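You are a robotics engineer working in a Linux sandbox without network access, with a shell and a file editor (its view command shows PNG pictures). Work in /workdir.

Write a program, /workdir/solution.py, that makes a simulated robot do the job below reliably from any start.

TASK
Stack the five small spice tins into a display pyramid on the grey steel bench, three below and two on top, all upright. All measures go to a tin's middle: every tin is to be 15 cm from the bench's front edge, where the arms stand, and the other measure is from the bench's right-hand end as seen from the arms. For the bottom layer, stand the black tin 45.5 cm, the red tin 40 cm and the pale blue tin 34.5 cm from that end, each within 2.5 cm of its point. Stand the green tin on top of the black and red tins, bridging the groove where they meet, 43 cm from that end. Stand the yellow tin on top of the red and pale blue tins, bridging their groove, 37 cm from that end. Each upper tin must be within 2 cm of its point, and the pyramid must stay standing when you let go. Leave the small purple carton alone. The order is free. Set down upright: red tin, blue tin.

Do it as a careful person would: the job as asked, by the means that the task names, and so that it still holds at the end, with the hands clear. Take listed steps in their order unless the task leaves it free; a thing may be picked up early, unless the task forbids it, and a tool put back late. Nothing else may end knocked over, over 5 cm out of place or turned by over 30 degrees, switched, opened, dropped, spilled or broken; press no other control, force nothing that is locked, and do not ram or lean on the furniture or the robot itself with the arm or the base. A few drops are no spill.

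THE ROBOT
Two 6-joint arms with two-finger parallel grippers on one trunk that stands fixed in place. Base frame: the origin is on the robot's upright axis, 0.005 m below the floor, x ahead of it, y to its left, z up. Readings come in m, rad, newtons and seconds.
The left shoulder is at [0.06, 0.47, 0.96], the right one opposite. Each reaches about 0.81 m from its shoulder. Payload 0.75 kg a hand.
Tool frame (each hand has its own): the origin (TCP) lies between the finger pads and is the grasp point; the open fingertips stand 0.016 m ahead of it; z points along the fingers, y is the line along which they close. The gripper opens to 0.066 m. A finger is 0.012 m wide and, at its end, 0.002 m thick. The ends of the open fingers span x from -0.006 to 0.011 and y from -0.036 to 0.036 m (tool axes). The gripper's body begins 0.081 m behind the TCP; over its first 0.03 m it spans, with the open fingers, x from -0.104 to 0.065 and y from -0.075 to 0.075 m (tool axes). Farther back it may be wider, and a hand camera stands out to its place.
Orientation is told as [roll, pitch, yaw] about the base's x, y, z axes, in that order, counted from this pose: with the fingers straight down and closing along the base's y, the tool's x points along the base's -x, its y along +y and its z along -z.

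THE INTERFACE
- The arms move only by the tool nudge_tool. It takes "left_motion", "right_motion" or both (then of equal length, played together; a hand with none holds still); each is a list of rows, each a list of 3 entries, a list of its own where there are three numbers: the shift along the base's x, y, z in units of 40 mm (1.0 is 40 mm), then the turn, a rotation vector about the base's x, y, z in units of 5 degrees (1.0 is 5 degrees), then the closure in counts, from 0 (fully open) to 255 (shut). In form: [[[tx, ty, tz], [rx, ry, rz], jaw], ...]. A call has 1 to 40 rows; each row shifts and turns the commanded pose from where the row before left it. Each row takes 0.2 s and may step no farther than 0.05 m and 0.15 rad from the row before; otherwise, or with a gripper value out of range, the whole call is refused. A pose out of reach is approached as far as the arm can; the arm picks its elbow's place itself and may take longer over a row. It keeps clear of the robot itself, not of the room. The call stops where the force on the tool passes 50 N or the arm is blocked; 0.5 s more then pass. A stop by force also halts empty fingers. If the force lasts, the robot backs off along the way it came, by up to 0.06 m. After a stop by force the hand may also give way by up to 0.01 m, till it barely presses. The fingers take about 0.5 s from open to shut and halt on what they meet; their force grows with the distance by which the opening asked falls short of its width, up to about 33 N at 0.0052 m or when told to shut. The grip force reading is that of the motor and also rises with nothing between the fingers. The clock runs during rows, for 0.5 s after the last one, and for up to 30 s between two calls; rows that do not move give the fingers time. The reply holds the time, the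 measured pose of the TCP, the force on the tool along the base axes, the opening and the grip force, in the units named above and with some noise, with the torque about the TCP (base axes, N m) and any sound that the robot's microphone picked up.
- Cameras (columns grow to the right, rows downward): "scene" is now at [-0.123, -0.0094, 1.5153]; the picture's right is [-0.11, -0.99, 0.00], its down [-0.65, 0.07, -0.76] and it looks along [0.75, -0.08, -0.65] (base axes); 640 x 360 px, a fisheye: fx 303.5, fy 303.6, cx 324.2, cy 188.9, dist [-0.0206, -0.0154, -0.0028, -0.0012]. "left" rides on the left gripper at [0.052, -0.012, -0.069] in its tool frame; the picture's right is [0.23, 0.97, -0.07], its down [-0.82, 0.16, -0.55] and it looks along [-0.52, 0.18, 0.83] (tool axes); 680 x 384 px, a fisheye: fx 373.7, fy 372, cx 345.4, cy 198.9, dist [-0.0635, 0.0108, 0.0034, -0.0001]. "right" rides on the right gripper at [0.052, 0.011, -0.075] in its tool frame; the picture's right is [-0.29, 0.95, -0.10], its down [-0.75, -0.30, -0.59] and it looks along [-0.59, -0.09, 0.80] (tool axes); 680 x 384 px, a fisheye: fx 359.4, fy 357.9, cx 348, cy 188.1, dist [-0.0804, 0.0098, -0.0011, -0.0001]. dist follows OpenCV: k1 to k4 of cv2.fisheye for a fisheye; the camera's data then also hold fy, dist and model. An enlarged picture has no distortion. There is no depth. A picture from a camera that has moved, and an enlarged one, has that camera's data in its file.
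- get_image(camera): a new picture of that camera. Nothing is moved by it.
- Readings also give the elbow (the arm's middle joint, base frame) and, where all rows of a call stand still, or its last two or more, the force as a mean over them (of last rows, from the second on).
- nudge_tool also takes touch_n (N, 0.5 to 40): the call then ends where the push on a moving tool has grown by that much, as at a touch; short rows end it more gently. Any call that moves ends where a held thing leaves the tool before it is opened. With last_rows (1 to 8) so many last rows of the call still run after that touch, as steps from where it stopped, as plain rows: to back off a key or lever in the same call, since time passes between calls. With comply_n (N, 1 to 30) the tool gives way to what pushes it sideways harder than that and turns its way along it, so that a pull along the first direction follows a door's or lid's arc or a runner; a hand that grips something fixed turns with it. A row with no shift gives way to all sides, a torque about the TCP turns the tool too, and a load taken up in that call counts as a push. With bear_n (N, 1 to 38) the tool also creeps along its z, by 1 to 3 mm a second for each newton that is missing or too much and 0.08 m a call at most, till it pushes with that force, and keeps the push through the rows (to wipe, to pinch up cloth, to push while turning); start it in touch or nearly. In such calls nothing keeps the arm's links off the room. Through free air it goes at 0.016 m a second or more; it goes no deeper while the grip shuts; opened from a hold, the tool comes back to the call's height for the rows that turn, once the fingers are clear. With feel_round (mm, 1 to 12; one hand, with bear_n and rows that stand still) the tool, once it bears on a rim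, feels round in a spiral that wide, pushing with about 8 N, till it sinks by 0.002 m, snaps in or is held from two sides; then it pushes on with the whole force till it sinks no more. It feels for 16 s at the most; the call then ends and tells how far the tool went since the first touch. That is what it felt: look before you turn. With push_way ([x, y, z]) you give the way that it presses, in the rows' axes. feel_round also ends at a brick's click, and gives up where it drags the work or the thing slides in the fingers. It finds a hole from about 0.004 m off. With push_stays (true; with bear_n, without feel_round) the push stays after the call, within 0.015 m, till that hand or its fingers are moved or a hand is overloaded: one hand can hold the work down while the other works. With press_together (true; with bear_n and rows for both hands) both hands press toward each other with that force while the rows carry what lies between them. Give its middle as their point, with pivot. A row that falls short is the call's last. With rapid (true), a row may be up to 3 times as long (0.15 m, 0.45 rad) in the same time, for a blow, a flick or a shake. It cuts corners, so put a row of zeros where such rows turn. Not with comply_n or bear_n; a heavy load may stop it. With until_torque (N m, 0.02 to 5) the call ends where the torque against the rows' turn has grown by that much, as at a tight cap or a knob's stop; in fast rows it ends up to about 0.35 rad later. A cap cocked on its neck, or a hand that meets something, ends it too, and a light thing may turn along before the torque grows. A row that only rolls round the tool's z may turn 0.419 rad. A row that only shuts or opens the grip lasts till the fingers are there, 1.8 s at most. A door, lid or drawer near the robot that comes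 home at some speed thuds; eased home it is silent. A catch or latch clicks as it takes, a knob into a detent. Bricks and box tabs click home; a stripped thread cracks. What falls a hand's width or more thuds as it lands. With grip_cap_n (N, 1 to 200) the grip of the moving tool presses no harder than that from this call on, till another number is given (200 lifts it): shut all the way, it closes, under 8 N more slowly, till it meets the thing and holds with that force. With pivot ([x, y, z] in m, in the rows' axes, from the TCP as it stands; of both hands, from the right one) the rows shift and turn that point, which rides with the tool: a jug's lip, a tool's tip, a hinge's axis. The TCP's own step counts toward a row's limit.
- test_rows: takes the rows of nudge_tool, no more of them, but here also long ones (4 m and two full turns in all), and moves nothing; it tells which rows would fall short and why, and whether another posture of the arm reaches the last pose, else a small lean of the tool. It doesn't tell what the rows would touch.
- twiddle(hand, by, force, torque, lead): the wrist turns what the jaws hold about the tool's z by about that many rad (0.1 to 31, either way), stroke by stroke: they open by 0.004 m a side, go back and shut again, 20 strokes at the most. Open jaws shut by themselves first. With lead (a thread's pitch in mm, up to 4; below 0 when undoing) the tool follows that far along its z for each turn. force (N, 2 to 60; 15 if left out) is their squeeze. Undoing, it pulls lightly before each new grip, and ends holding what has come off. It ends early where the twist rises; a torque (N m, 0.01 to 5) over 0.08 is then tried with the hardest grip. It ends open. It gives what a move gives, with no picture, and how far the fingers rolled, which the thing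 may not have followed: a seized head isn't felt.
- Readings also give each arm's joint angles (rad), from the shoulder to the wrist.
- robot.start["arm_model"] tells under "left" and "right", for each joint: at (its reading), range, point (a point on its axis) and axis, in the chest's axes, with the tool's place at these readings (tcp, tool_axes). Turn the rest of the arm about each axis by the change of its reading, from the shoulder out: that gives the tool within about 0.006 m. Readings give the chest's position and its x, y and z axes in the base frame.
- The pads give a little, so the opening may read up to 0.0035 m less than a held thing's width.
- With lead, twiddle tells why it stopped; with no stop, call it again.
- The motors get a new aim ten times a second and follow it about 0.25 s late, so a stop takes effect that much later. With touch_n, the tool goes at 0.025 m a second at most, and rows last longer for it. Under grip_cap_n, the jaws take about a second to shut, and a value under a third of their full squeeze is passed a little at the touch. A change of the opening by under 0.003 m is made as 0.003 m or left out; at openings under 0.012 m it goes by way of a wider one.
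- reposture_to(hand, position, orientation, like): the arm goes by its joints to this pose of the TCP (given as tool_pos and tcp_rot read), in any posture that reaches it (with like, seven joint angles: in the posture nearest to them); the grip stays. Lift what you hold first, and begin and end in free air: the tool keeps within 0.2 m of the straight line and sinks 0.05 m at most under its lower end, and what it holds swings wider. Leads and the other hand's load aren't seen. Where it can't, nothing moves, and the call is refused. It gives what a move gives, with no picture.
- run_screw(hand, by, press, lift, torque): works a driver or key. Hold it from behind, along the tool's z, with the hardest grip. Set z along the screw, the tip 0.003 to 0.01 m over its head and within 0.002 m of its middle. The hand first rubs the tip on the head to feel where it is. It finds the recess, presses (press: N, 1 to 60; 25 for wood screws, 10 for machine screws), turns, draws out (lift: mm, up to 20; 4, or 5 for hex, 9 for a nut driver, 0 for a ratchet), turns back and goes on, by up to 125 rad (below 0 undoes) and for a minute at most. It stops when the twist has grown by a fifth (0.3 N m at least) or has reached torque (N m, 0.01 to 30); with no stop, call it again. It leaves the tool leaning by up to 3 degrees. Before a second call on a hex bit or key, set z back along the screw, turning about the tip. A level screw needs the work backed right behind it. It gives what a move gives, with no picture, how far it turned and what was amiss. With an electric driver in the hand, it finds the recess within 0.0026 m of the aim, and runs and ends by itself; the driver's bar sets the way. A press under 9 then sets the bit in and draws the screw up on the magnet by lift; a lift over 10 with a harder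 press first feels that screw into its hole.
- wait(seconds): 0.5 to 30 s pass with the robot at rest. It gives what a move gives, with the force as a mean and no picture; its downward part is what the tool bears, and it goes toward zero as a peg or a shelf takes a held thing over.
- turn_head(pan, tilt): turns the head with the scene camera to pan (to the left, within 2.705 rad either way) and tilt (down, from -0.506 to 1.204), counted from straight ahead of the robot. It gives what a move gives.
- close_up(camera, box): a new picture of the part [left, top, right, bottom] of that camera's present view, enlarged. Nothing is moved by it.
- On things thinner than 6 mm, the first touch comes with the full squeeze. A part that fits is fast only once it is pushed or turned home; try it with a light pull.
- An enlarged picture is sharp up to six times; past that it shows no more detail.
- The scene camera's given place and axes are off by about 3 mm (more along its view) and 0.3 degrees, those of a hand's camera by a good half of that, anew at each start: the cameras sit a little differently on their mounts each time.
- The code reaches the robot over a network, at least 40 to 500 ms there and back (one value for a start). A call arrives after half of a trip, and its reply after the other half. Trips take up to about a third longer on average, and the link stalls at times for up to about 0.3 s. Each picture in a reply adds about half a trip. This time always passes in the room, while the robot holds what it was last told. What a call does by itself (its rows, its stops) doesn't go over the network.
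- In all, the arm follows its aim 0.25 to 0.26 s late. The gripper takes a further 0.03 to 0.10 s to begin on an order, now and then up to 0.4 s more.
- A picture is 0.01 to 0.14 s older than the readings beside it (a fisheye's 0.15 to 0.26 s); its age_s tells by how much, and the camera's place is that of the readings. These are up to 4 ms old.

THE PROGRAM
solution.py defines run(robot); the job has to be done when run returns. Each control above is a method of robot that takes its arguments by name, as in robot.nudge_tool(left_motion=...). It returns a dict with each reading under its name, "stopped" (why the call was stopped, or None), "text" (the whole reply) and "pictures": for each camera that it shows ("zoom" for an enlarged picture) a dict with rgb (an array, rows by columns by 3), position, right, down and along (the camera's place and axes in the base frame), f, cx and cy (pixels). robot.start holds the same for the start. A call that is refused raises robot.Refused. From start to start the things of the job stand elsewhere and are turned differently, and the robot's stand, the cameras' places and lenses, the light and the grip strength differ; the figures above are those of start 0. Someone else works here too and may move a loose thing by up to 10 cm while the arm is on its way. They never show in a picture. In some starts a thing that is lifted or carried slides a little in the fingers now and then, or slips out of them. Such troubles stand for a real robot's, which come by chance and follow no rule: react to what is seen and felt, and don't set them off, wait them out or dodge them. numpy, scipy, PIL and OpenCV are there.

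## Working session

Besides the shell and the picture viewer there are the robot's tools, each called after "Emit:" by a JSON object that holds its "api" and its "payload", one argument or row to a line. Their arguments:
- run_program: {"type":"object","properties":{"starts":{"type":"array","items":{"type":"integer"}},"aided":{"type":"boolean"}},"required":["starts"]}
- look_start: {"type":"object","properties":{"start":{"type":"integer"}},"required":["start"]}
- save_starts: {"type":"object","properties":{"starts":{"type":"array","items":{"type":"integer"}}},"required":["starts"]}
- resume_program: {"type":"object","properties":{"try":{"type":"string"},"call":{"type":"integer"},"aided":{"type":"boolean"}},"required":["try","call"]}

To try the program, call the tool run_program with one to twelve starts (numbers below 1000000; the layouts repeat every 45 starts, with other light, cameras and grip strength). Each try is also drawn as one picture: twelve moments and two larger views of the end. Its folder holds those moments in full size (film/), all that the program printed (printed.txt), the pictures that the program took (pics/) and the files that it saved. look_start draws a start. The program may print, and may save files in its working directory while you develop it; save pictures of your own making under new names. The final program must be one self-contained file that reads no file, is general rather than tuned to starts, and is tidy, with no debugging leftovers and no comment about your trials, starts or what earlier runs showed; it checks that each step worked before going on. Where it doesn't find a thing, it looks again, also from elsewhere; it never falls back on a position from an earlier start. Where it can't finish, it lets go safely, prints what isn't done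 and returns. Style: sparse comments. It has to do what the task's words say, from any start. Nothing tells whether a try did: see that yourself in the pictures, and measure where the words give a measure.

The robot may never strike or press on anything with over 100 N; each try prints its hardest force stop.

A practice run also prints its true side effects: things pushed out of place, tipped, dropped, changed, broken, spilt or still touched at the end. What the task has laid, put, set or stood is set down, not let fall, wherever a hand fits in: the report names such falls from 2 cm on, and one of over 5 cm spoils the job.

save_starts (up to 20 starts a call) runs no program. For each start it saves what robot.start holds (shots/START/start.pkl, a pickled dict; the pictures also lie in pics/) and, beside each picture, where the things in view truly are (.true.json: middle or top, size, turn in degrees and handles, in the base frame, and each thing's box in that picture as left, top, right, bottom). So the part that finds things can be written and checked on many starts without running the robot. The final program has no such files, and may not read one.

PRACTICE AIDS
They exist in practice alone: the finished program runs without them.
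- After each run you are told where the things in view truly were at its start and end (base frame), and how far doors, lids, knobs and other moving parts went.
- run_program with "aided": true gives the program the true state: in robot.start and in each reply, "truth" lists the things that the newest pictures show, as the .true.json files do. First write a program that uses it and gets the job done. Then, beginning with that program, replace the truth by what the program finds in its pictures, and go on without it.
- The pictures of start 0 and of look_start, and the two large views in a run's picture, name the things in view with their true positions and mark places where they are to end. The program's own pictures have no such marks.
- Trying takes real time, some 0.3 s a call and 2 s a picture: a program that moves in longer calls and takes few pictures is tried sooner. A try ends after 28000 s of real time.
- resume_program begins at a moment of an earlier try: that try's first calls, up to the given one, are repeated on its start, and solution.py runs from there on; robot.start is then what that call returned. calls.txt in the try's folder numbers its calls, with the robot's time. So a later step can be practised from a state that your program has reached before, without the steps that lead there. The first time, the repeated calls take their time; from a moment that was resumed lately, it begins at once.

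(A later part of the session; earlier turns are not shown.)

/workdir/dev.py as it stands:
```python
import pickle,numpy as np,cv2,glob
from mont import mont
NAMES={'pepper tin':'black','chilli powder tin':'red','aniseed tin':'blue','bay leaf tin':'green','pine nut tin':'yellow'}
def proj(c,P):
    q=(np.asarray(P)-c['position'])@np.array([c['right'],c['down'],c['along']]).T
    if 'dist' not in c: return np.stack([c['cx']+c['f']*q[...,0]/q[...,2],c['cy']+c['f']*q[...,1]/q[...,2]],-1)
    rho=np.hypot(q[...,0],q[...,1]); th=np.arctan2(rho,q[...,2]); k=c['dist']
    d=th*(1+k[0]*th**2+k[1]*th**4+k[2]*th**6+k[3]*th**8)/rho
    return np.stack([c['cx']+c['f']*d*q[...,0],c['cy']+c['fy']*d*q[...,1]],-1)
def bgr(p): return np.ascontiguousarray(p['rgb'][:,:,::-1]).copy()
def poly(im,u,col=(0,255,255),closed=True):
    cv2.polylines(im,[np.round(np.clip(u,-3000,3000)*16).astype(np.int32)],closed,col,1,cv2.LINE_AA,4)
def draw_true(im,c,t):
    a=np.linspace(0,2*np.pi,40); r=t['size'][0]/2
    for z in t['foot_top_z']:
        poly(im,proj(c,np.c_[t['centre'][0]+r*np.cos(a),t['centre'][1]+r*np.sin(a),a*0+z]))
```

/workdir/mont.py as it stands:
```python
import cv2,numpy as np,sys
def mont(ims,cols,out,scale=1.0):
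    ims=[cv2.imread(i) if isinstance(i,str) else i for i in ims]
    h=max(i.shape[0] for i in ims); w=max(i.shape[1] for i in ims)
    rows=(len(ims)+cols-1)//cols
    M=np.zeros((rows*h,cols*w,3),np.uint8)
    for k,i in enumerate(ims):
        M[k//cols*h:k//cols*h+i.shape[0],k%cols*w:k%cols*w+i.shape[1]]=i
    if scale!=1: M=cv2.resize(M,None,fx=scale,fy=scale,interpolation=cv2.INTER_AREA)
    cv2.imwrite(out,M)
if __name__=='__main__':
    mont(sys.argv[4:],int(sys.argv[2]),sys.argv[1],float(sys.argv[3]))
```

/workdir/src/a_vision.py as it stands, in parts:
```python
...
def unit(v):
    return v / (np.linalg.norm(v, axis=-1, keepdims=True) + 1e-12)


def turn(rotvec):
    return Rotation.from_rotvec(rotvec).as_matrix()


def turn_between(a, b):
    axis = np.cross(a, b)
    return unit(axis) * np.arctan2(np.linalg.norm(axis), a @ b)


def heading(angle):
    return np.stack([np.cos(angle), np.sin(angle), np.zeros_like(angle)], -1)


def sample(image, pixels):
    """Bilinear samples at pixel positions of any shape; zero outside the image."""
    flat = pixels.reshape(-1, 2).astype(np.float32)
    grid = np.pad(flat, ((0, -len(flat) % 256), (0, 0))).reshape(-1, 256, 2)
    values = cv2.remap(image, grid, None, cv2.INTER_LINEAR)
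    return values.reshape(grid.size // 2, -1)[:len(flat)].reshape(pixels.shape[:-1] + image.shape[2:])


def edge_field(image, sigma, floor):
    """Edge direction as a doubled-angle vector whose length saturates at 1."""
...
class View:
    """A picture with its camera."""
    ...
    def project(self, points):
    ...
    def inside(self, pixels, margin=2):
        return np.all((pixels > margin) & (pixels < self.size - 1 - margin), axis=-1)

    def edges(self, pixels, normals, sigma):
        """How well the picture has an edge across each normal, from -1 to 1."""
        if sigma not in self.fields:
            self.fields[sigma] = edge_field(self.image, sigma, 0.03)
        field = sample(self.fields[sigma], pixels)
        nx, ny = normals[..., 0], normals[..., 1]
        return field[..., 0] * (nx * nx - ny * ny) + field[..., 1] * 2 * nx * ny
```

View /workdir/v/a.png

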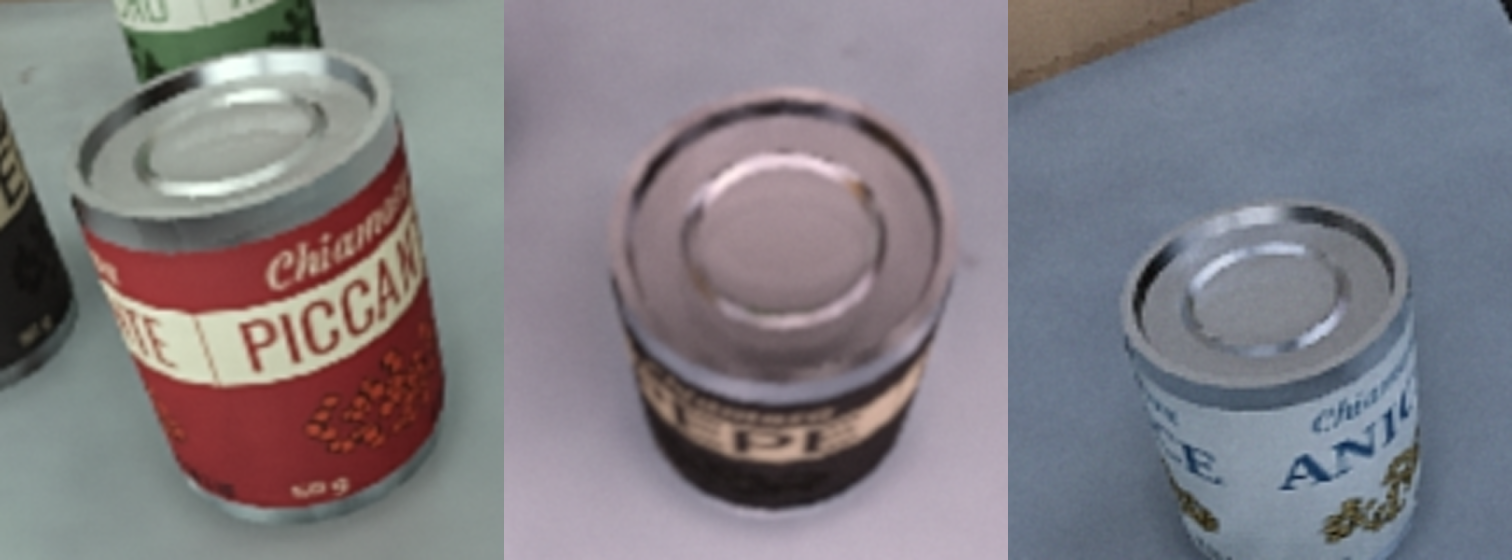

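```bash
cd /workdir; cat > src/b_tins.py <<'E'


@dataclass
class Tin:
    centre: np.ndarray
    axis: np.ndarray
    radius: float
    score: float = 0.0

    @property
    def height(self):
        return SLENDERNESS * self.radius

    @property
    def top(self):
        return self.centre + self.axis * self.height / 2

    @property
    def foot(self):
        return self.centre - self.axis * self.height / 2

    @property
    def upright(self):
        return self.axis[2] > 0.95


def outline_table():
    """Rows: share of the visible half-angle, fixed angle, radius, level, runs along the axis."""
    rows = []
    for radius, level in ((1.0, 0.5), (0.98, 0.415), (0.98, -0.42)):
        rows += [(share, 0, radius, level, 0) for share in np.linspace(-0.88, 0.88, 16)]
    for radius, count in ((1.0, 10), (0.9, 12)):
        rows += [(0, angle, radius, 0.5, 0) for angle in np.linspace(1.6, 2 * np.pi - 1.6, count)]
    for radius in (0.5, 0.6):
        rows += [(0, angle, radius, 0.455, 0) for angle in np.arange(10) * np.pi / 5]
    for share in (-1, 1):
        rows += [(share, 0, 0.98, level, 1) for level in np.linspace(-0.38, 0.4, 12)]
    return np.array(rows).T


SLENDERNESS = 2.58
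OUTLINE = outline_table()


def surface(eye, centre, axis, radius, table):
    """Points and tangents on cylinders (any leading shape) as seen from eye."""
    share, fixed, ratio, level, lengthwise = table
    centre, axis = centre[..., None, :], axis[..., None, :]
    across = eye - centre
    across = across - (across * axis).sum(-1, keepdims=True) * axis
    limit = np.arccos(np.minimum(radius / np.linalg.norm(across, axis=-1), 1))
    near = unit(across)
    side = np.cross(axis, near)
    angle = (share * limit + fixed)[..., None]
    outward = np.cos(angle) * near + np.sin(angle) * side
    points = centre + radius * (ratio[:, None] * outward + SLENDERNESS * level[:, None] * axis)
    return points, np.where(lengthwise[:, None] > 0, axis, np.cos(angle) * side - np.sin(angle) * near)


def outline(view, centre, axis, radius):
    """Pixels, normals and weights of the edges that a tin should show."""
    points, tangents = surface(view.position, centre, axis, radius, OUTLINE)
    pixels = view.project(points)
    way = unit(view.project(points + 1e-4 * tangents) - pixels)
    lid_shows = ((view.position - centre) * axis).sum(-1, keepdims=True) > (SLENDERNESS / 2 + 0.8) * radius
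    weights = view.inside(pixels) & (lid_shows | (OUTLINE[0] != 0))
    return pixels, way[..., ::-1] * [1, -1], weights


def outline_score(view, centre, axis, radius, sigma):
    pixels, normals, weights = outline(view, centre, axis, radius)
    return (view.edges(pixels, normals, sigma) * weights).sum(-1) / np.maximum(weights.sum(-1), 70)


def fit_tin(view, tin, shifts, turns=(), growth=0.0, reaches=(3, 2, 1.5, 1, 1, 1)):
    """Pull a tin's outline onto the picture's edges. Each freedom is given at its expected size."""
    freedoms = [[*s, 0, 0, 0, 0] for s in shifts] + [[0, 0, 0, *t, 0] for t in turns] + [[0] * 6 + [growth]]
    freedoms = np.array(freedoms)

    def posed(amounts):
        change = amounts @ freedoms
        return tin.centre + change[:3], turn(change[3:6]) @ tin.axis, tin.radius + change[6]

    amounts = np.zeros(len(freedoms))
    for reach in reaches:
        pixels, normals, weights = outline(view, *posed(amounts))
        steps = np.linspace(-2.5, 2.5, 21) * reach
        probes = pixels[:, None] + steps[:, None] * normals[:, None]
        pull = np.maximum(view.edges(probes, normals[:, None], 0.8), 0) ** 4 * np.exp(-0.5 * (steps / reach) ** 2)
        offsets = (pull * steps).sum(1) / (pull.sum(1) + 1e-9)
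        weights = weights * pull.max(1) ** 0.25 / (reach ** 2 + 2 * offsets ** 2)
        slopes = np.array([((outline(view, *posed(amounts + d))[0] - pixels) * normals).sum(1) / 0.01
                           for d in 0.01 * np.eye(len(amounts))])
        amounts += np.linalg.solve((slopes * weights) @ slopes.T + np.eye(len(amounts)),
                                   slopes @ (weights * offsets) - amounts)
    return Tin(*posed(amounts), float(outline_score(view, *posed(amounts), 0.8)))


def plane_grid(low, high, level, step):
    x, y = np.meshgrid(np.arange(low[0], high[0], step), np.arange(low[1], high[1], step))
    return np.dstack([x, y, np.full_like(x, level)])


def lid_candidates(view, low, high, level, radius, count):
    """Places on a level plane where the picture shows a lid's rim and ring."""
    step = 0.001
    grid = plane_grid(low, high, level, step)
    pixels = view.project(grid)
    field = edge_field(sample(view.image, pixels), 1.0, 0.03) * view.inside(pixels, 4)[..., None]
    y, x = np.mgrid[-30:31, -30:31] * step
    off, angle = np.hypot(x, y), np.arctan2(y, x)
    ring = sum(np.exp(-0.5 * ((off - share * radius) / width) ** 2) for share, width in ((0.96, 0.0013), (0.55, 0.0025)))
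    votes = sum(cv2.filter2D(field[..., k], -1, ring * wave(2 * angle) / ring.sum())
                for k, wave in enumerate((np.cos, np.sin)))
    peaks = (votes == ndimage.maximum_filter(votes, 9)) & (votes > 0.05)
    return grid[peaks][np.argsort(-votes[peaks])[:count]]


def label_colours(view, tin, levels):
    """Log colours of the label's visible side, by level."""
    share, level = (a.ravel() for a in np.meshgrid(np.linspace(-0.7, 0.7, 15), levels))
    table = share, 0 * share, 0 * share + 0.98, level, 0 * share
    points = surface(view.position, tin.centre, tin.axis, tin.radius, table)[0]
    return points, sample(view.image, view.project(points))


def standing_tins(view, low, high, floor, radius, growth):
    tins = []
    nudges = plane_grid((-0.004, -0.003), (0.0041, 0.0031), 0, 0.001).reshape(-1, 3)
    for top in lid_candidates(view, low, high, floor + SLENDERNESS * radius, radius, 25):
        centres = top - UP * SLENDERNESS * radius / 2 + nudges
        scores = outline_score(view, centres, UP, radius, 0.8)
        if scores.max() > 0.15:
            tins.append(fit_tin(view, Tin(centres[scores.argmax()], UP, radius), 0.005 * np.eye(3)[:2],
                                growth=growth, reaches=(1.5, 1, 1, 0.8, 0.8)))
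    return tins
E
cat > t_scene.py <<'E'
from dev import *
import time
for f in ('a_vision','b_tins'): exec(open(f'src/{f}.py').read())
np.set_printoptions(precision=2,suppress=True,linewidth=200)
import json
for s in range(12):
    L,T=pickle.load(open(f'runs/006_start{s}/log.pkl','rb'))
    T0={}
    for c in ['scene','left','right']:
        for t in json.load(open(f'shots/{s}/pics/000_{c}.true.json'))['things']: T0[t['name']]=t
    z0=T['pepper tin']['foot_top_z'][0]
    out={};fp=[]
    t0=time.time()
    for e in L[1:4]:
        v=View(e['pic'])
        for t in standing_tins(v,(.3,-.65),(.8,.62),z0,.0232,.001):
            d={n:np.linalg.norm(t.centre-T0[n]['centre']) for n in NAMES}
            n=min(d,key=d.get)
            if d[n]<.02:
                if n not in out or out[n].score<t.score: out[n]=t
            else: fp.append((round(t.score,2),round(float(d[n]),2)))
    print(s,T['pepper tin']['size'],round(time.time()-t0,1),'fp',sorted(fp)[::-1][:3])
    print('   ',' | '.join(f"{NAMES[n]} {out[n].score:.2f} {np.round((out[n].centre-T0[n]['centre'])[:2]*1000,1)} {out[n].radius*2000:.1f}" for n in NAMES if n in out))
E
python3 t_scene.py
```

```text
0 [0.046, 0.046, 0.059] 0.9 fp [(0.36, 0.21), (0.32, 0.21), (0.32, 0.15)]
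    black 0.64 [-6.9 -3.9] 46.3 | red 0.58 [-6.9 -2.8] 46.1 | blue 0.53 [-7.8 -0.2] 46.0 | green 0.49 [-7.8 -4.3] 46.1 | yellow 0.54 [-6.4 -5.8] 46.1
1 [0.045, 0.045, 0.059] 0.9 fp [(0.34, 0.33), (0.3, 0.35), (0.29, 0.37)]
    black 0.61 [5.4 3.6] 45.9 | red 0.60 [5.7 3. ] 46.0 | blue 0.42 [6. 2.] 46.1 | green 0.47 [6.3 3.7] 46.3 | yellow 0.46 [4.8 3.5] 46.6
2 [0.047, 0.047, 0.061] 0.9 fp [(0.34, 0.26), (0.34, 0.25), (0.33, 0.26)]
    black 0.59 [ 2.8 -2.6] 47.6 | red 0.61 [ 2.9 -1.8] 47.6 | blue 0.42 [1.  2.1] 46.1 | green 0.57 [ 2.3 -2. ] 47.8 | yellow 0.58 [ 2.3 -1.1] 47.5
3 [0.047, 0.047, 0.061] 0.8 fp [(0.35, 0.29), (0.34, 0.4), (0.3, 0.31)]
    black 0.52 [ 3.8 -2.3] 46.9 | red 0.55 [ 4.1 -1.8] 46.9 | blue 0.39 [ 4.6 -0.9] 46.9 | green 0.46 [ 5.  -0.6] 47.1 | yellow 0.46 [ 4.  -0.6] 47.2
4 [0.045, 0.045, 0.058] 0.8 fp [(0.33, 0.25), (0.32, 0.24), (0.3, 0.26)]
    black 0.50 [-0.9  5.9] 45.1 | red 0.60 [-0.4  6.6] 45.3 | blue 0.37 [-6.8  8.7] 46.8 | green 0.39 [-1.1  6.2] 44.9 | yellow 0.38 [-1.9  6.1] 45.9
5 [0.045, 0.045, 0.058] 0.9 fp [(0.36, 0.24), (0.35, 0.25), (0.33, 0.25)]
    black 0.65 [ 2.2 -3.6] 45.7 | red 0.62 [ 1.9 -3.2] 45.6 | blue 0.47 [ 3.4 -2.1] 45.9 | green 0.47 [ 2.1 -3.8] 46.1 | yellow 0.57 [ 1.3 -3.7] 45.9
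6 [0.047, 0.047, 0.061] 0.9 fp [(0.33, 0.35), (0.32, 0.22), (0.32, 0.21)]
    black 0.58 [-2.7 -0.1] 47.7 | red 0.64 [-3.5 -0.7] 47.5 | blue 0.48 [-5.1 -1.9] 47.3 | green 0.41 [-1.4 -2.5] 47.2 | yellow 0.50 [-2.3 -0.6] 47.5
7 [0.046, 0.046, 0.059] 0.8 fp [(0.37, 0.5), (0.35, 0.25), (0.32, 0.31)]
    black 0.68 [4.7 0.7] 46.0 | red 0.64 [3.3 1.8] 46.4 | blue 0.44 [2.4 4. ] 46.1 | green 0.60 [4.3 0.9] 46.3 | yellow 0.54 [4.  0.1] 46.7
8 [0.048, 0.048, 0.061] 0.9 fp [(0.32, 0.38), (0.3, 0.31), (0.3, 0.23)]
    black 0.54 [11.1  0.9] 47.3 | red 0.59 [10.1  0.1] 47.3 | blue 0.38 [ 8.2 -0.2] 46.7 | green 0.46 [14.5  1.9] 47.9 | yellow 0.48 [12.8  3.3] 47.6
9 [0.046, 0.046, 0.059] 0.8 fp [(0.37, 0.38), (0.34, 0.22), (0.33, 0.27)]
    black 0.61 [ 5.7 -2.6] 46.5 | red 0.56 [ 5.9 -3.5] 46.3 | blue 0.43 [ 6.6 -2.2] 46.8 | green 0.42 [ 6.7 -1.9] 46.9 | yellow 0.56 [ 6.8 -1.9] 46.8
10 [0.046, 0.046, 0.06] 0.8 fp [(0.36, 0.55), (0.35, 0.25), (0.34, 0.24)]
    black 0.62 [-3.1  2.9] 46.5 | red 0.53 [-3.3  4. ] 46.1 | blue 0.45 [-2.3  3.8] 46.6 | green 0.54 [-3.3  2.9] 46.8 | yellow 0.55 [-4.   2.5] 46.4
11 [0.047, 0.047, 0.06] 0.8 fp [(0.35, 0.38), (0.33, 0.42), (0.3, 0.26)]
    black 0.65 [-2.6  0.2] 46.9 | red 0.56 [-4.7  0.6] 46.4 | blue 0.41 [-10.    5.8] 47.3 | green 0.35 [-3.4 -0.8] 46.6 | yellow 0.45 [-3.4 -0.3] 46.3
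```

```bash
cd /workdir; cat > src/c_bench.py <<'E'


@dataclass
class Bench:
    """The top's front right corner, and the heading from the front edge to the back."""
    corner: np.ndarray
    yaw: float

    @property
    def axes(self):
        return heading(np.array([self.yaw + np.pi / 2, self.yaw]))

    def point(self, from_end, from_front):
        return self.corner + np.stack(np.broadcast_arrays(from_end, from_front), -1) @ self.axes

    def measures(self, point):
        return (point - self.corner) @ self.axes.T


def line_profile(views, points, way):
    """Edge strength along the direction way at each point, NaN where no view shows it."""
    total, count = np.zeros(points.shape[:-1]), np.zeros(points.shape[:-1])
    for view in views:
        pixels = view.project(points)
        normals = unit(view.project(points + 1e-3 * way) - pixels)[..., ::-1] * [1, -1]
        seen = view.inside(pixels, 4)
        total += view.edges(pixels, normals, 1.0) * seen
        count += seen
    return np.ma.masked_where(count == 0, total / np.maximum(count, 1))


def find_bench(views, level):
    """The front edge is the last of the long lines under the top; the end meets it squarely where it stops."""
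    origin = np.array([0.0, 0.0, level])
    depths, spans = np.arange(0.2, 0.66, 0.001), np.arange(-0.4, 0.5, 0.006)

    def front_profile(yaw):
        frame = Bench(origin, yaw)
        return line_profile(views, frame.point(spans, depths[:, None]), frame.axes[0]).filled(0).mean(1)

    yaw = 0.0
    for step, count in ((0.006, 45), (0.0006, 8)):
        yaw = max(yaw + step * np.arange(-count, count + 1), key=lambda a: (front_profile(a).clip(0) ** 4).sum())
    profile = front_profile(yaw)
    profile -= ndimage.grey_opening(profile, 15)
    strongest = profile.argmax()
    lines = [k for k in range(strongest, min(strongest + 75, len(depths)))
             if profile[k] > 0.08 and profile[k] == profile[max(k - 6, 0):k + 7].max()]
    if not lines:
        return None
    around = slice(max(lines[-1] - 4, 0), lines[-1] + 5)
    frame = Bench(Bench(origin, yaw).point(0, np.average(depths[around], weights=profile[around])), yaw)

    ends = np.arange(-0.9, -0.25, 0.001)
    side = line_profile(views, frame.point(ends[:, None], np.arange(0.005, 0.45, 0.003)), frame.axes[1]).filled(0)
    side = np.minimum(side[:, :55].mean(1), side.mean(1))
    front = line_profile(views, frame.point(ends[:, None], np.arange(-2, 3) * 0.001), frame.axes[0]).filled(0).max(1)
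    stops = np.correlate(np.pad(front, 50), np.sign(np.arange(-50, 51)) / 50)
    best = (side.clip(0) * stops.clip(0)).argmax()
    print(round(side[best],2), round(stops[best],2), round(side[abs(ends-ends[best])>.01].max(),2), [(k-strongest,round(profile[k],2)) for k in lines], round(profile[lines[-1]+8:strongest+75].max(),2))  #DEV
    if side[best] < 0.06 or stops[best] < 0.04:
        return None
    return Bench(frame.point(ends[best], 0), yaw)
E
cat > t_bench.py <<'E'
from dev import *
import time
for f in ('a_vision','b_tins','c_bench'): exec(open(f'src/{f}.py').read())
np.set_printoptions(precision=4,suppress=True,linewidth=200,legacy='1.25')
for s in range(12):
    L,T=pickle.load(open(f'runs/006_start{s}/log.pkl','rb'))
    z0=T['pepper tin']['foot_top_z'][0]
    t0=time.time()
    b=find_bench([View(e['pic']) for e in L[1:4]],z0)
    c=T['packing bench corner']
    print('   ',s,b and (b.measures(np.array(c['top']))-[.27,.15],round(np.degrees(b.yaw)-90-c['yaw'],2)),round(time.time()-t0,1))
E
python3 t_bench.py
```

```text
0.56 0.65 0.11 [(0, 0.75)] 0.05
    0 (array([-0.0065,  0.0067]), -0.16) 3.1
0.54 0.46 0.03 [(0, 0.76)] 0.05
    1 (array([-0.0008, -0.0063]), 0.33) 3.0
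0.52 0.15 0.09 [(0, 0.78)] 0.02
    2 (array([-0.0007, -0.0034]), 0.46) 2.9
0.43 0.1 0.07 [(0, 0.78)] 0.02
    3 (array([ 0.0024, -0.0033]), -0.52) 2.9
0.51 0.77 0.01 [(0, 0.74)] 0.02
    4 (array([-0.0079,  0.002 ]), -0.4) 2.9
0.53 0.61 0.06 [(0, 0.74)] 0.05
    5 (array([ 0.0032, -0.0035]), -0.19) 2.8
0.52 0.72 0.09 [(0, 0.77)] 0.05
    6 (array([0.0018, 0.0062]), 0.06) 2.8
0.56 0.11 0.07 [(0, 0.79)] 0.04
    7 (array([-0.0073, -0.0035]), -0.14) 2.8
0.54 0.57 0.05 [(0, 0.79)] 0.04
    8 (array([ 0.0007, -0.0086]), -0.26) 2.8
0.43 0.32 0.1 [(0, 0.8)] 0.05
    9 (array([ 0.0028, -0.0068]), -0.13) 2.8
0.46 0.56 0.04 [(0, 0.82)] 0.04
    10 (array([-0.0071,  0.0014]), 0.03) 2.9
0.5 0.74 0.08 [(0, 0.77)] 0.04
    11 (array([-0.0061,  0.0057]), -0.57) 2.9
```

```bash
cd /workdir; python3 - <<'E'
s=open('src/c_bench.py').read()
i=s.index('    front = line_profile(views, frame.point(ends'); 
s=s[:i]+'''    return Bench(frame.point(ends[side.argmax()], 0), yaw) if side.max() > 0.2 else None
'''
open('src/c_bench.py','w').write(s)
E
cat >> src/b_tins.py <<'E'


def tin_near(view, expected, spread):
    """Find a tin from a hand camera whose true heading is off by up to spread (rad)."""
    sight = expected.centre - view.position
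    across = unit(np.cross(sight, view.axes[1]))
    ways = np.array([across, unit(np.cross(sight, across)), unit(sight)])
    steps = np.arange(-spread, spread + 1e-6, 0.0125)
    trials = np.stack(np.meshgrid(steps, steps, (-0.07, 0, 0.07), (0.93, 1, 1.07)), -1).reshape(-1, 4)
    turns = turn(trials[:, :3] @ ways)
    centres, axes = view.position + trials[:, 3:] * (turns @ sight), turns @ expected.axis
    scores = outline_score(view, centres, axes, expected.radius, 1.6)
    fits = [fit_tin(view, Tin(centres[k], axes[k], expected.radius), 0.01 * np.eye(3), 0.06 * np.eye(3))
            for k in np.argsort(-scores)[:12]]
    return max(fits, key=lambda tin: tin.score)
E
cat > t_hand.py <<'E'
from dev import *
import time,sys,json
for f in ('a_vision','b_tins','c_bench'): exec(open(f'src/{f}.py').read())
np.set_printoptions(precision=1,suppress=True,linewidth=200,legacy='1.25',floatmode='fixed',sign=' ')
R0=np.diag([-1.,1,-1]); ims=[]
for s in map(int,sys.argv[1:]):
    L,T=pickle.load(open(f'runs/006_start{s}/log.pkl','rb'))
    for e in L[4:]:
        v=View(e['pic']); t=T[e['tag']]; h=e['cam']
        ex=Tin(np.array(t['centre']),UP,(t['size'][0]+t['size'][2])/4.58)
        f=tin_near(v,ex,0.15)
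        p=np.array(e['read'][h+'_tool_pos']); R=Rotation.from_euler('xyz',e['read'][h+'_tcp_rot']).as_matrix()@R0
        w=turn_between(f.axis,UP)
        tcp=ex.centre+turn(w)@(p-f.centre)
        vis=outline(v,f.centre,f.axis,f.radius)[2].mean()
        if vis>.9: print(s,h[0],NAMES[e['tag']][:3],f'{f.score:.2f}','yaw,tilt',np.degrees(e['read'][h+'_tcp_rot'])[:0:-1].round().astype(int),'rot',np.degrees(w)[:2],'tcp',(tcp-p)*1000)
        im=bgr(e['pic'])
        for u in outline(v,f.centre,f.axis,f.radius)[0]: cv2.circle(im,tuple(np.round(u*16).astype(int)),12,(0,255,255),-1,cv2.LINE_AA,4)
        ims.append(im[:200,220:450])
mont(ims,7,'v/a.png',1)
E
time python3 t_hand.py 1 2 3 4 5 7 9 11
```

```text
1 r blu 0.43 yaw,tilt [ -2 -44] rot [ 1.6 -0.4] tcp [-2.8 -0.4 -0.7]
1 r blu 0.44 yaw,tilt [ 34 -45] rot [ 2.1 -2.6] tcp [ 5.1  1.7 -3.1]
1 r blu 0.44 yaw,tilt [ 21 -13] rot [ 1.0  1.6] tcp [ 4.1  0.4  0.9]
1 r blu 0.45 yaw,tilt [20 -5] rot [ 2.8  0.5] tcp [-1.0 -2.7  8.4]
1 r red 0.60 yaw,tilt [ 24 -36] rot [ 1.4 -0.1] tcp [ 1.7  0.3 -1.4]
1 r red 0.61 yaw,tilt [ 17 -28] rot [ 1.3 -0.2] tcp [ 2.2  0.3 -1.7]
1 r red 0.58 yaw,tilt [ 38 -41] rot [ 0.9  0.1] tcp [ 3.5  2.6 -0.9]
1 l bla 0.59 yaw,tilt [-50  -4] rot [ 0.6  1.3] tcp [ 2.0 -3.6 -5.1]
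1 l gre 0.52 yaw,tilt [-34 -29] rot [-1.5  0.2] tcp [ 3.3 -1.7 -3.4]
1 l gre 0.53 yaw,tilt [  3 -22] rot [-1.1 -1.0] tcp [ 2.4 -0.3 -3.7]
2 r blu 0.42 yaw,tilt [-33  -9] rot [ 1.6  1.0] tcp [-1.0  0.3  6.3]
2 r red 0.64 yaw,tilt [13 -9] rot [ 2.0  2.3] tcp [ 4.6 -0.3 -5.5]
2 r red 0.61 yaw,tilt [74 -8] rot [ 0.3  1.2] tcp [ 2.8  4.3 -5.3]
2 l yel 0.58 yaw,tilt [ -9 -23] rot [ 0.5 -2.3] tcp [-1.7 -9.1 -0.3]
2 l yel 0.48 yaw,tilt [-21 -42] rot [ 0.6 -2.1] tcp [ -3.0 -13.3  -0.1]
2 l bla 0.62 yaw,tilt [-44 -26] rot [-0.6 -2.7] tcp [-4.1 -7.4 -0.3]
2 l bla 0.56 yaw,tilt [-71 -44] rot [ 0.3 -3.2] tcp [-2.5 -6.4 -2.4]
2 l gre 0.57 yaw,tilt [-49 -38] rot [ 0.2 -3.3] tcp [-4.1 -6.0  0.6]
3 l yel 0.54 yaw,tilt [  0 -19] rot [ 6.2  0.7] tcp [ 5.1  2.7 -2.6]
3 l yel 0.51 yaw,tilt [ 10 -13] rot [ 5.7  1.3] tcp [ 5.1  4.3 -1.6]
3 l bla 0.61 yaw,tilt [-4 -9] rot [ 5.3  0.6] tcp [ 6.0  6.6 -3.1]
3 l bla 0.59 yaw,tilt [-3 -7] rot [ 4.9  1.1] tcp [ 7.0  7.1 -3.4]
3 l gre 0.45 yaw,tilt [-62 -28] rot [ 5.8  4.0] tcp [-12.4  16.4   1.5]
3 l gre 0.50 yaw,tilt [-42 -31] rot [ 5.4 -1.3] tcp [-2.5 -0.0 -7.8]
4 r blu 0.41 yaw,tilt [ 40 -27] rot [ 0.4  0.4] tcp [ 0.8 -0.6  1.0]
4 r blu 0.42 yaw,tilt [ 54 -23] rot [-0.2  1.7] tcp [ 1.5 -1.2  4.0]
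4 r blu 0.43 yaw,tilt [ 51 -16] rot [ 1.9  1.7] tcp [ 1.6 -2.6  1.9]
4 r blu 0.37 yaw,tilt [  1 -37] rot [-0.7 -1.5] tcp [-2.3 -0.0 -0.6]
4 r red 0.55 yaw,tilt [ 47 -40] rot [-0.0  0.1] tcp [ 2.6  0.3 -1.9]
4 r red 0.59 yaw,tilt [ 23 -33] rot [-0.0  0.1] tcp [ 1.6 -1.6 -0.5]
4 r red 0.58 yaw,tilt [ 68 -34] rot [-0.2  0.6] tcp [ 1.7  0.1 -0.2]
4 l yel 0.51 yaw,tilt [  4 -30] rot [-2.1 -2.2] tcp [-4.6 -7.5  2.6]
4 l bla 0.56 yaw,tilt [-70 -19] rot [-1.2 -3.0] tcp [-2.0 -2.9  3.0]
4 l gre 0.48 yaw,tilt [ -5 -36] rot [-2.5 -2.2] tcp [-7.0 -6.7  3.0]
4 l gre 0.52 yaw,tilt [  8 -37] rot [-2.1 -2.3] tcp [-7.9 -8.9  2.3]
5 r blu 0.50 yaw,tilt [-12 -27] rot [-1.9 -2.9] tcp [ 4.0  8.2  4.8]
5 r blu 0.52 yaw,tilt [46 -9] rot [-3.2 -3.1] tcp [ 2.4  2.4 -4.9]
5 r blu 0.55 yaw,tilt [ -6 -29] rot [-2.3 -4.7] tcp [ 4.5  8.8  1.2]
5 r blu 0.54 yaw,tilt [ 42 -16] rot [-3.0 -2.8] tcp [ 2.7  2.2 -5.9]
5 r red 0.63 yaw,tilt [ 37 -31] rot [ 0.6 -5.0] tcp [-1.2 14.2 -0.0]
5 r red 0.63 yaw,tilt [ 89 -40] rot [-2.0 -2.6] tcp [-2.6 10.3 -9.1]
7 r blu 0.53 yaw,tilt [ 26 -43] rot [ 6.3 -1.6] tcp [ 8.0 -6.4  1.4]
7 r blu 0.49 yaw,tilt [  0 -43] rot [ 5.3  1.3] tcp [-3.2 -4.9 -2.2]
7 r blu 0.46 yaw,tilt [-16 -40] rot [ 4.9  1.7] tcp [-5.5 -4.6 -5.1]
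7 r red 0.58 yaw,tilt [ 76 -31] rot [ 5.3  2.7] tcp [ 7.2  2.5  7.3]
7 r red 0.65 yaw,tilt [ 81 -13] rot [ 5.0  2.0] tcp [-0.5  4.8  4.2]
7 r red 0.59 yaw,tilt [ 59 -17] rot [ 4.9  2.1] tcp [ 1.5  3.4  4.1]
7 l yel 0.54 yaw,tilt [  2 -11] rot [ 1.9 -0.4] tcp [ 4.2 -1.3 -3.7]
7 l yel 0.54 yaw,tilt [-34  -6] rot [ 2.1 -0.2] tcp [ 2.6 -1.4 -4.5]
7 l bla 0.69 yaw,tilt [-65  -4] rot [ 2.5 -0.5] tcp [ 1.0 -2.4 -4.7]
7 l bla 0.63 yaw,tilt [-59 -20] rot [ 1.8 -1.0] tcp [-0.6 -1.7 -4.1]
7 l gre 0.56 yaw,tilt [-30 -27] rot [ 1.5 -1.7] tcp [-0.8 -2.5 -2.0]
9 r blu 0.41 yaw,tilt [ 21 -20] rot [ 2.2  1.9] tcp [-4.7 -5.6  8.9]
9 r blu 0.45 yaw,tilt [  5 -32] rot [ 3.8  0.2] tcp [ 7.0 -8.2 -7.8]
9 r blu 0.44 yaw,tilt [ 18 -31] rot [ 3.9  1.0] tcp [ 7.3 -4.6 -7.0]
9 r red 0.17 yaw,tilt [ 28 -42] rot [ 3.6  0.6] tcp [ -9.8 -28.9  13.5]
9 r red 0.65 yaw,tilt [ 80 -18] rot [ 1.0  3.7] tcp [ 3.4  0.2 -1.0]
9 l yel 0.58 yaw,tilt [-7 -5] rot [-5.1 -1.2] tcp [-2.9 -0.6  0.9]
9 l yel 0.54 yaw,tilt [-29 -36] rot [-0.9 -3.0] tcp [ 1.2 -1.4  2.1]
9 l bla 0.60 yaw,tilt [-55 -20] rot [-2.7 -1.1] tcp [-0.1 -6.8  0.5]
9 l bla 0.62 yaw,tilt [-45 -34] rot [-1.3 -2.6] tcp [-1.0 -4.0  3.2]
9 l gre 0.49 yaw,tilt [ -6 -45] rot [ 0.7  1.1] tcp [-4.0 -5.4 -5.8]
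11 r blu 0.45 yaw,tilt [ 23 -16] rot [ 1.3 -2.0] tcp [ 0.4  1.4  1.2]
11 r blu 0.40 yaw,tilt [ 41 -17] rot [ 3.1 -1.7] tcp [-2.2 -2.7  8.0]
11 r blu 0.39 yaw,tilt [ 42 -34] rot [-1.1 -4.8] tcp [-2.4 -0.9  4.6]
11 r blu 0.41 yaw,tilt [-22 -10] rot [-0.2 -0.9] tcp [ 0.2  2.2 -0.4]
11 r red 0.63 yaw,tilt [ 41 -43] rot [ 1.6 -1.2] tcp [ 1.0  1.9  3.9]
11 r red 0.51 yaw,tilt [ 18 -44] rot [ 1.4 -2.3] tcp [-8.7  2.5  2.0]
11 r red 0.56 yaw,tilt [ 12 -43] rot [ 0.8 -0.1] tcp [-1.0  4.8 -0.3]
11 l yel 0.59 yaw,tilt [  0 -26] rot [ 0.4  1.0] tcp [ 0.6  0.3 -1.0]
11 l bla 0.64 yaw,tilt [-60 -40] rot [ 0.2 -1.1] tcp [-2.0 -1.0  1.7]
11 l bla 0.60 yaw,tilt [-54 -41] rot [ 0.5 -0.8] tcp [-1.6 -1.2  1.2]
11 l gre 0.55 yaw,tilt [-32 -35] rot [ 0.5 -0.3] tcp [-1.3 -0.1 -0.5]
11 l gre 0.51 yaw,tilt [-49 -42] rot [ 0.2 -1.7] tcp [-2.4 -0.3  0.7]
real	0m37.081s
user	0m35.968s
sys	0m1.340s
```

```bash
cd /workdir; python3 - <<'E'
import cv2
im=cv2.imread('v/a.png')
from mont import mont
cells=[im[k//7*200:k//7*200+200,k%7*230:k%7*230+230] for k in range(104)]
sel=[0,1,2,3,13,78,79,80,91,92,93,94]
mont([cv2.resize(cells[k],None,fx=1.7,fy=1.7,interpolation=cv2.INTER_CUBIC) for k in sel],4,'v/b.png')
E
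```

```text
(no output)
```

View /workdir/v/b.png

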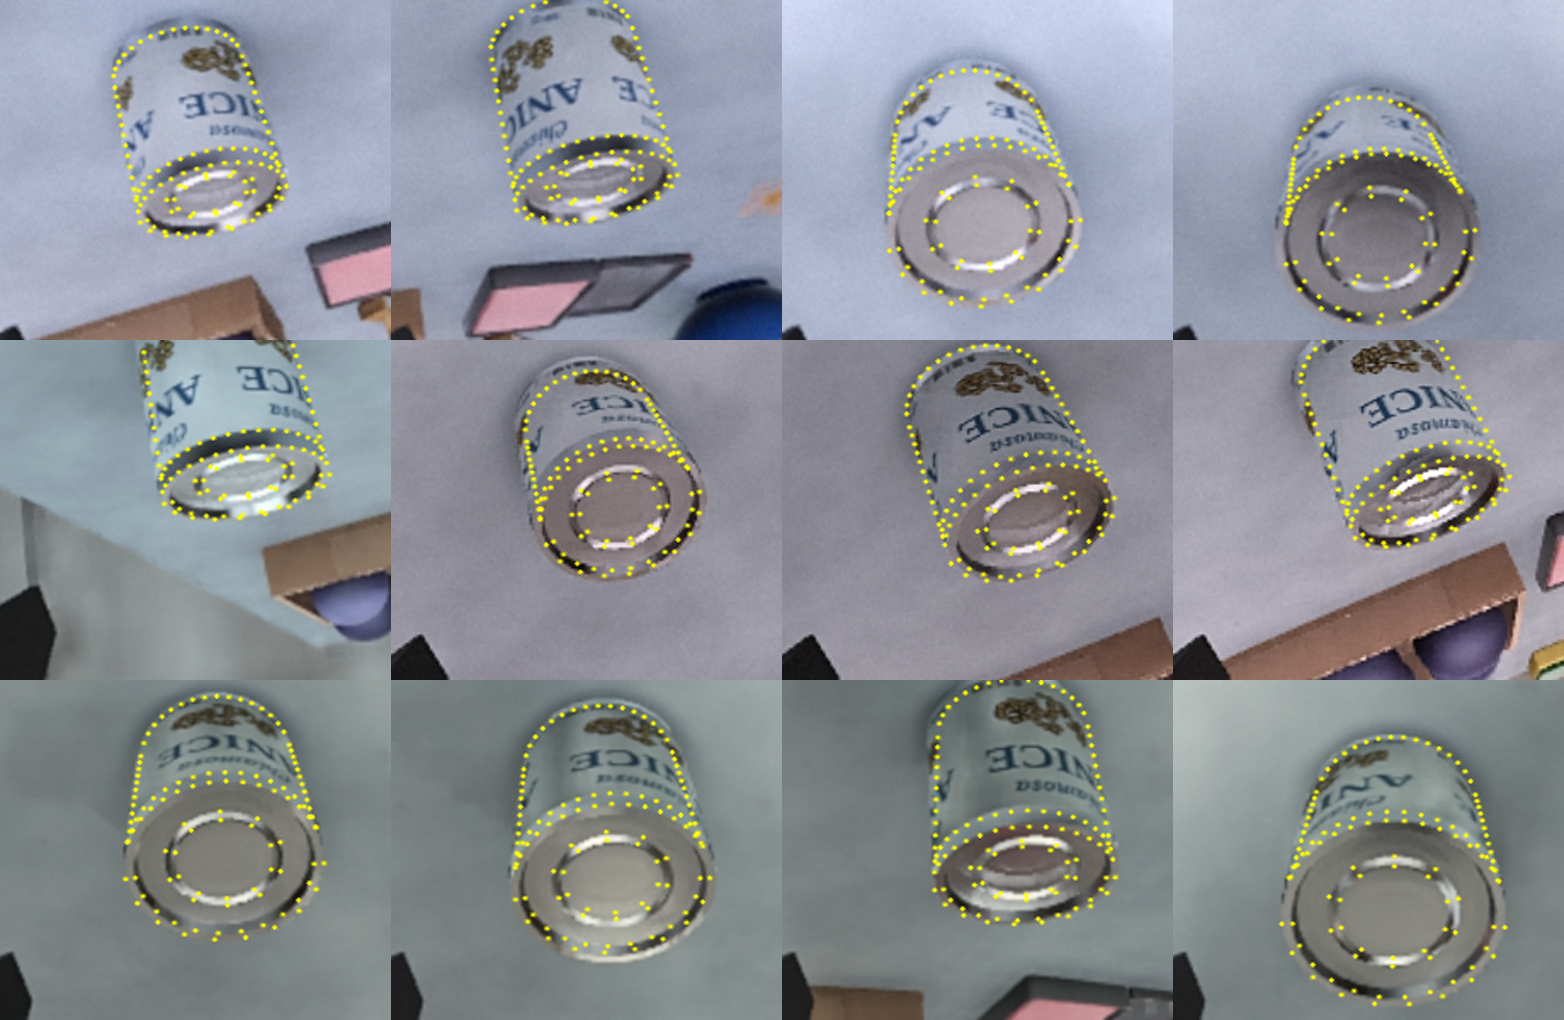

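```bash
cd /workdir; cat > t_struct.py <<'E'
from dev import *
import time,sys,json
for f in ('a_vision','b_tins','c_bench'): exec(open(f'src/{f}.py').read())
ra=np.arange(.4,1.12,.008); 
secs=[(np.linspace(-.8,.8,9),np.arange(.54,.37,-.003)),(np.r_[np.linspace(1.3,2.0,5),-np.linspace(1.3,2.0,5)],np.arange(.54,.37,-.003)),(np.linspace(2.3,3.98,9),np.arange(.54,.37,-.003)),(np.linspace(0,6.28,20),np.arange(.54,.37,-.003)),(np.linspace(-1.25,1.25,11),np.arange(-.37,-.54,-.003))]
acc=[0]*5;n=0
for s in range(12):
    L,T=pickle.load(open(f'runs/006_start{s}/log.pkl','rb'))
    for e in L[4:]:
        if NAMES[e['tag']] not in ('red','black'): continue
        v=View(e['pic']); t=T[e['tag']]
        f=tin_near(v,Tin(np.array(t['centre']),UP,(t['size'][0]+t['size'][2])/4.58),0.15)
        if f.score<.57: continue
        n+=1
        for k,(an,le) in enumerate(secs):
            Lv,Rr,A=[a.ravel() for a in np.meshgrid(le,ra,an,indexing='ij')]
            P,Tn=surface(v.position,f.centre,f.axis,f.radius,(0*A,A,Rr,Lv,0*A))
            u=v.project(P); w=unit(v.project(P+1e-4*Tn)-u)[:,::-1]*[1,-1]
            acc[k]=acc[k]+v.edges(u,w,0.6).reshape(len(le),len(ra),-1).mean(2)
ims=[]
for k,a in enumerate(acc):
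    im=cv2.applyColorMap(cv2.resize(np.clip(a/n*300,0,255).astype(np.uint8),None,fx=7,fy=7,interpolation=cv2.INTER_CUBIC),cv2.COLORMAP_TURBO)
    for r in np.arange(.4,1.11,.1): x=int(((r-.4)/.008+.5)*7); cv2.line(im,(x,0),(x,999),(0,0,0)); cv2.putText(im,f'{r:.1f}',(x,12),0,.45,(255,255,255))
    le=secs[k][1]
    for l in np.sign(le[0])*np.arange(.38,.54,.02): y=int(((le[0]-l)/.003+.5)*7); cv2.line(im,(0,y),(999,y),(0,0,0)); cv2.putText(im,f'{l:.2f}',(0,y),0,.45,(255,255,255))
    ims.append(im)
mont(ims,2,'v/a.png'); print(n)
E
python3 t_struct.py
```

```text
39
```

View /workdir/v/a.png

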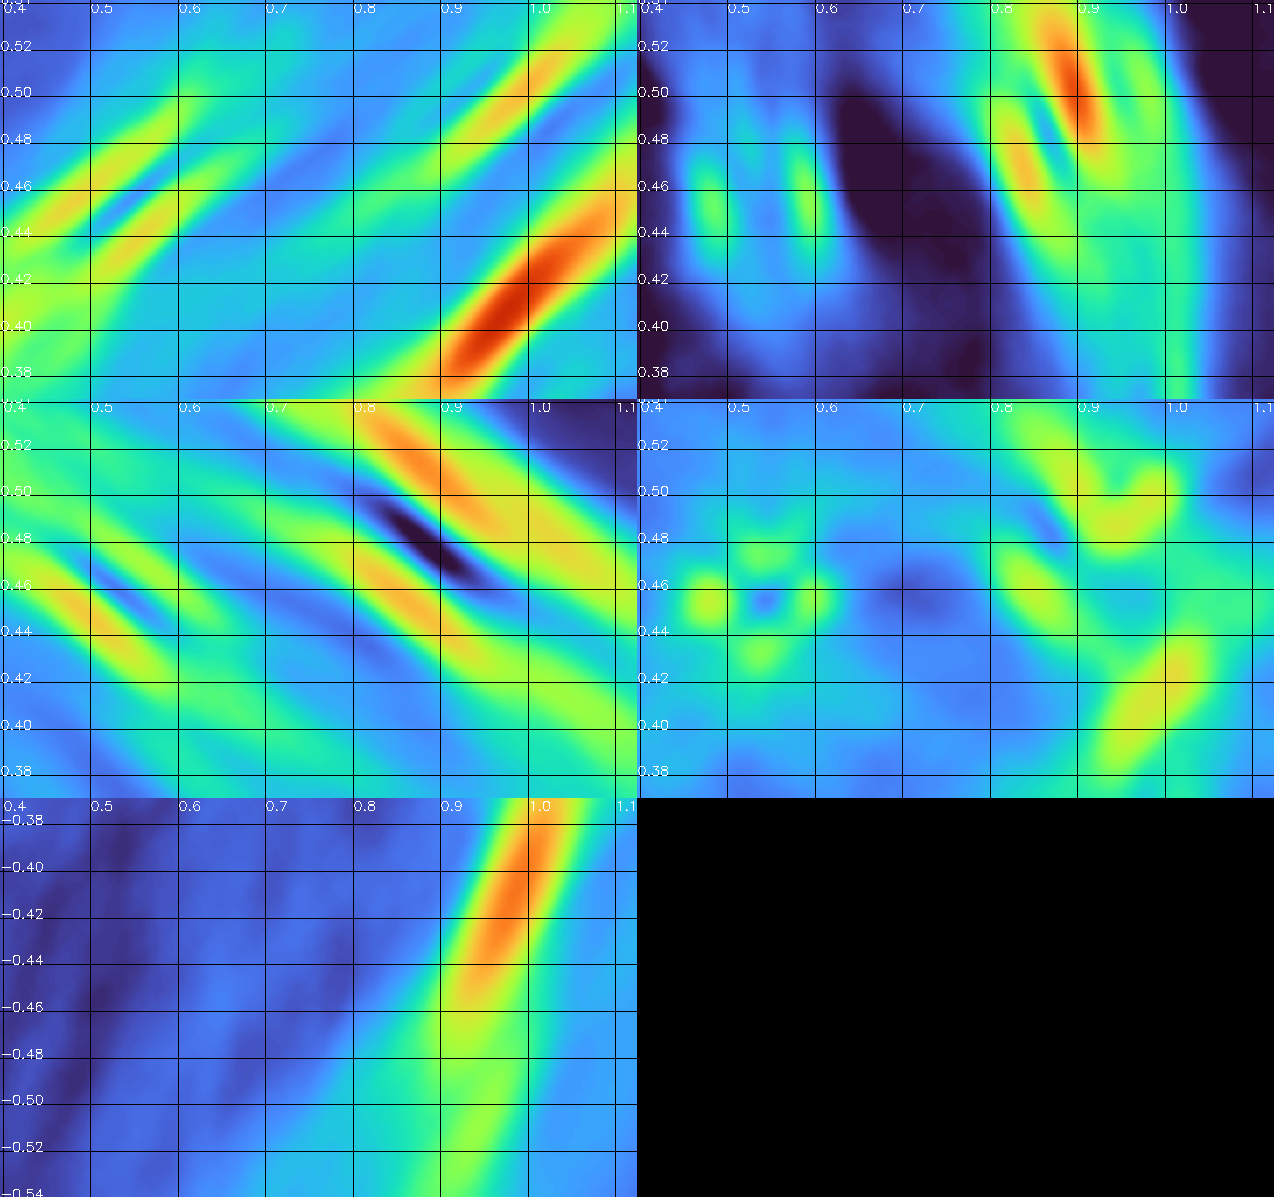

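```bash
cd /workdir; python3 - <<'E'
s=open('src/b_tins.py').read()
i=s.index('    rows = []\n'); j=s.index('    return np.array(rows).T')
s=s[:i]+'''    rows = []
    for radius, level, count in ((0.99, 0.5, 16), (0.99, 0.417, 16), (0.985, -0.412, 16), (0.945, -0.5, 10)):
        rows += [(share, 0, radius, level, 0) for share in np.linspace(-0.88, 0.88, count)]
    for radius, level, count in ((0.99, 0.5, 12), (0.895, 0.5, 18), (0.85, 0.458, 14)):
        rows += [(0, angle, radius, level, 0) for angle in np.linspace(1.4, 2 * np.pi - 1.4, count)]
    for radius in (0.48, 0.595):
        rows += [(0, angle, radius, 0.455, 0) for angle in np.arange(14) * np.pi / 7]
    for share in (-1, 1):
        rows += [(share, 0, 0.995, level, 1) for level in np.linspace(-0.38, 0.4, 16)]
'''+s[j:]
open('src/b_tins.py','w').write(s)
E
cat > t_var.py <<'E'
from dev import *
import time,sys,json
src=''.join(open(f'src/{f}.py').read() for f in ('a_vision','b_tins','c_bench'))
for a in sys.argv[1:]:
    o,n=a.split('=>'); assert o in src,o; src=src.replace(o,n)
exec(src)
np.set_printoptions(precision=2,suppress=True,linewidth=200,legacy='1.25')
R0=np.diag([-1.,1,-1]); res={}; ims=[]
for s in range(12):
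    L,T=pickle.load(open(f'runs/006_start{s}/log.pkl','rb'))
    for h in ('left','right'):
      rows=[]
      for e in L[4:]:
        if e['cam']!=h or (s,NAMES[e['tag']]) in ((3,'green'),(6,'yellow'),(8,'blue'),(9,'red'),(10,'red')): continue
        v=View(e['pic']); t=T[e['tag']]
        ex=Tin(np.array(t['centre']),UP,(t['size'][0]+t['size'][2])/4.58)
        f=tin_near(v,ex,0.15)
        p=np.array(e['read'][h+'_tool_pos'])
        w=turn_between(f.axis,UP)
        tcp=ex.centre+turn(w)@(p-f.centre)
        if outline(v,f.centre,f.axis,f.radius)[2].mean()>.85: rows.append((NAMES[e['tag']],f.score,*np.degrees(w)[:2],(tcp-p)[2]*1000))
        if e['tag'][0]=='a' and s in (1,9,11):
            im=bgr(e['pic'])
            for u in outline(v,f.centre,f.axis,f.radius)[0]: cv2.circle(im,tuple(np.round(u*16).astype(int)),8,(0,255,255),-1,cv2.LINE_AA,4)
            ims.append(cv2.resize(im[:200,220:450],None,fx=1.5,fy=1.5))
      if len(rows)<3: continue
      A=np.array([r[1:] for r in rows]); A[:,1:]-=np.median(A[:,1:],0)
      for r,a in zip(rows,A): res.setdefault(r[0],[]).append(a)
print(sys.argv[1:])
print(' | '.join(f'{n} {np.array(a)[:,0].min():.2f} {np.sqrt((np.array(a)[:,1:]**2).mean(0))}' for n,a in res.items()))
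mont(ims,4,'v/b.png')
E
export OMP_NUM_THREADS=1
python3 t_var.py & python3 t_var.py 'sigma, 0.03)=>sigma, 0.01)'; wait
python3 t_var.py 'sigma, 0.03)=>sigma, 0.004)' & python3 t_var.py 'sigma, 0.03)=>sigma, 0.006)' 'view.edges(probes, normals[:, None], 0.8), 0)=>ndimage.uniform_filter1d(view.edges(probes, normals[:, None], 0.8),3,axis=0), 0)' '[:12]=>[:25]'; wait
```

```text
[]
yellow 0.52 [0.92 0.88 1.43] | black 0.56 [0.57 0.66 1.12] | green 0.48 [0.65 0.69 1.97] | blue 0.38 [0.9  1.15 3.2 ] | red 0.54 [1.08 0.54 2.72]
['sigma, 0.03)=>sigma, 0.01)']
yellow 0.64 [0.87 0.78 1.69] | black 0.67 [0.67 0.5  1.11] | green 0.57 [0.74 0.92 2.18] | blue 0.52 [0.75 1.32 3.55] | red 0.64 [1.15 0.51 2.69]
['sigma, 0.03)=>sigma, 0.004)']
yellow 0.68 [0.82 0.78 1.68] | black 0.71 [0.66 0.56 1.37] | green 0.62 [0.84 0.94 2.23] | blue 0.58 [1.05 1.18 3.94] | red 0.68 [1.24 0.76 2.77]
['sigma, 0.03)=>sigma, 0.006)', 'view.edges(probes, normals[:, None], 0.8), 0)=>ndimage.uniform_filter1d(view.edges(probes, normals[:, None], 0.8),3,axis=0), 0)', '[:12]=>[:25]']
yellow 0.67 [0.91 0.76 1.64] | black 0.70 [0.68 0.53 0.97] | green 0.60 [0.78 0.86 2.26] | blue 0.57 [0.8  1.23 3.52] | red 0.66 [1.06 0.89 2.79]
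```

```bash
cd /workdir; export OMP_NUM_THREADS=1; python3 t_var.py 'sigma, 0.03)=>sigma, 0.02)' '[:12]=>[:30]' 'reaches=(3, 2, 1.5, 1, 1, 1)=>reaches=(3, 3, 2, 2, 1.5, 1.5, 1, 1, 1)'
```

```text
['sigma, 0.03)=>sigma, 0.02)', '[:12]=>[:30]', 'reaches=(3, 2, 1.5, 1, 1, 1)=>reaches=(3, 3, 2, 2, 1.5, 1.5, 1, 1, 1)']
yellow 0.58 [0.97 0.83 1.4 ] | black 0.61 [0.75 0.65 1.17] | green 0.52 [0.58 0.7  2.07] | blue 0.46 [0.79 1.31 2.78] | red 0.58 [1.   0.63 2.63]
```

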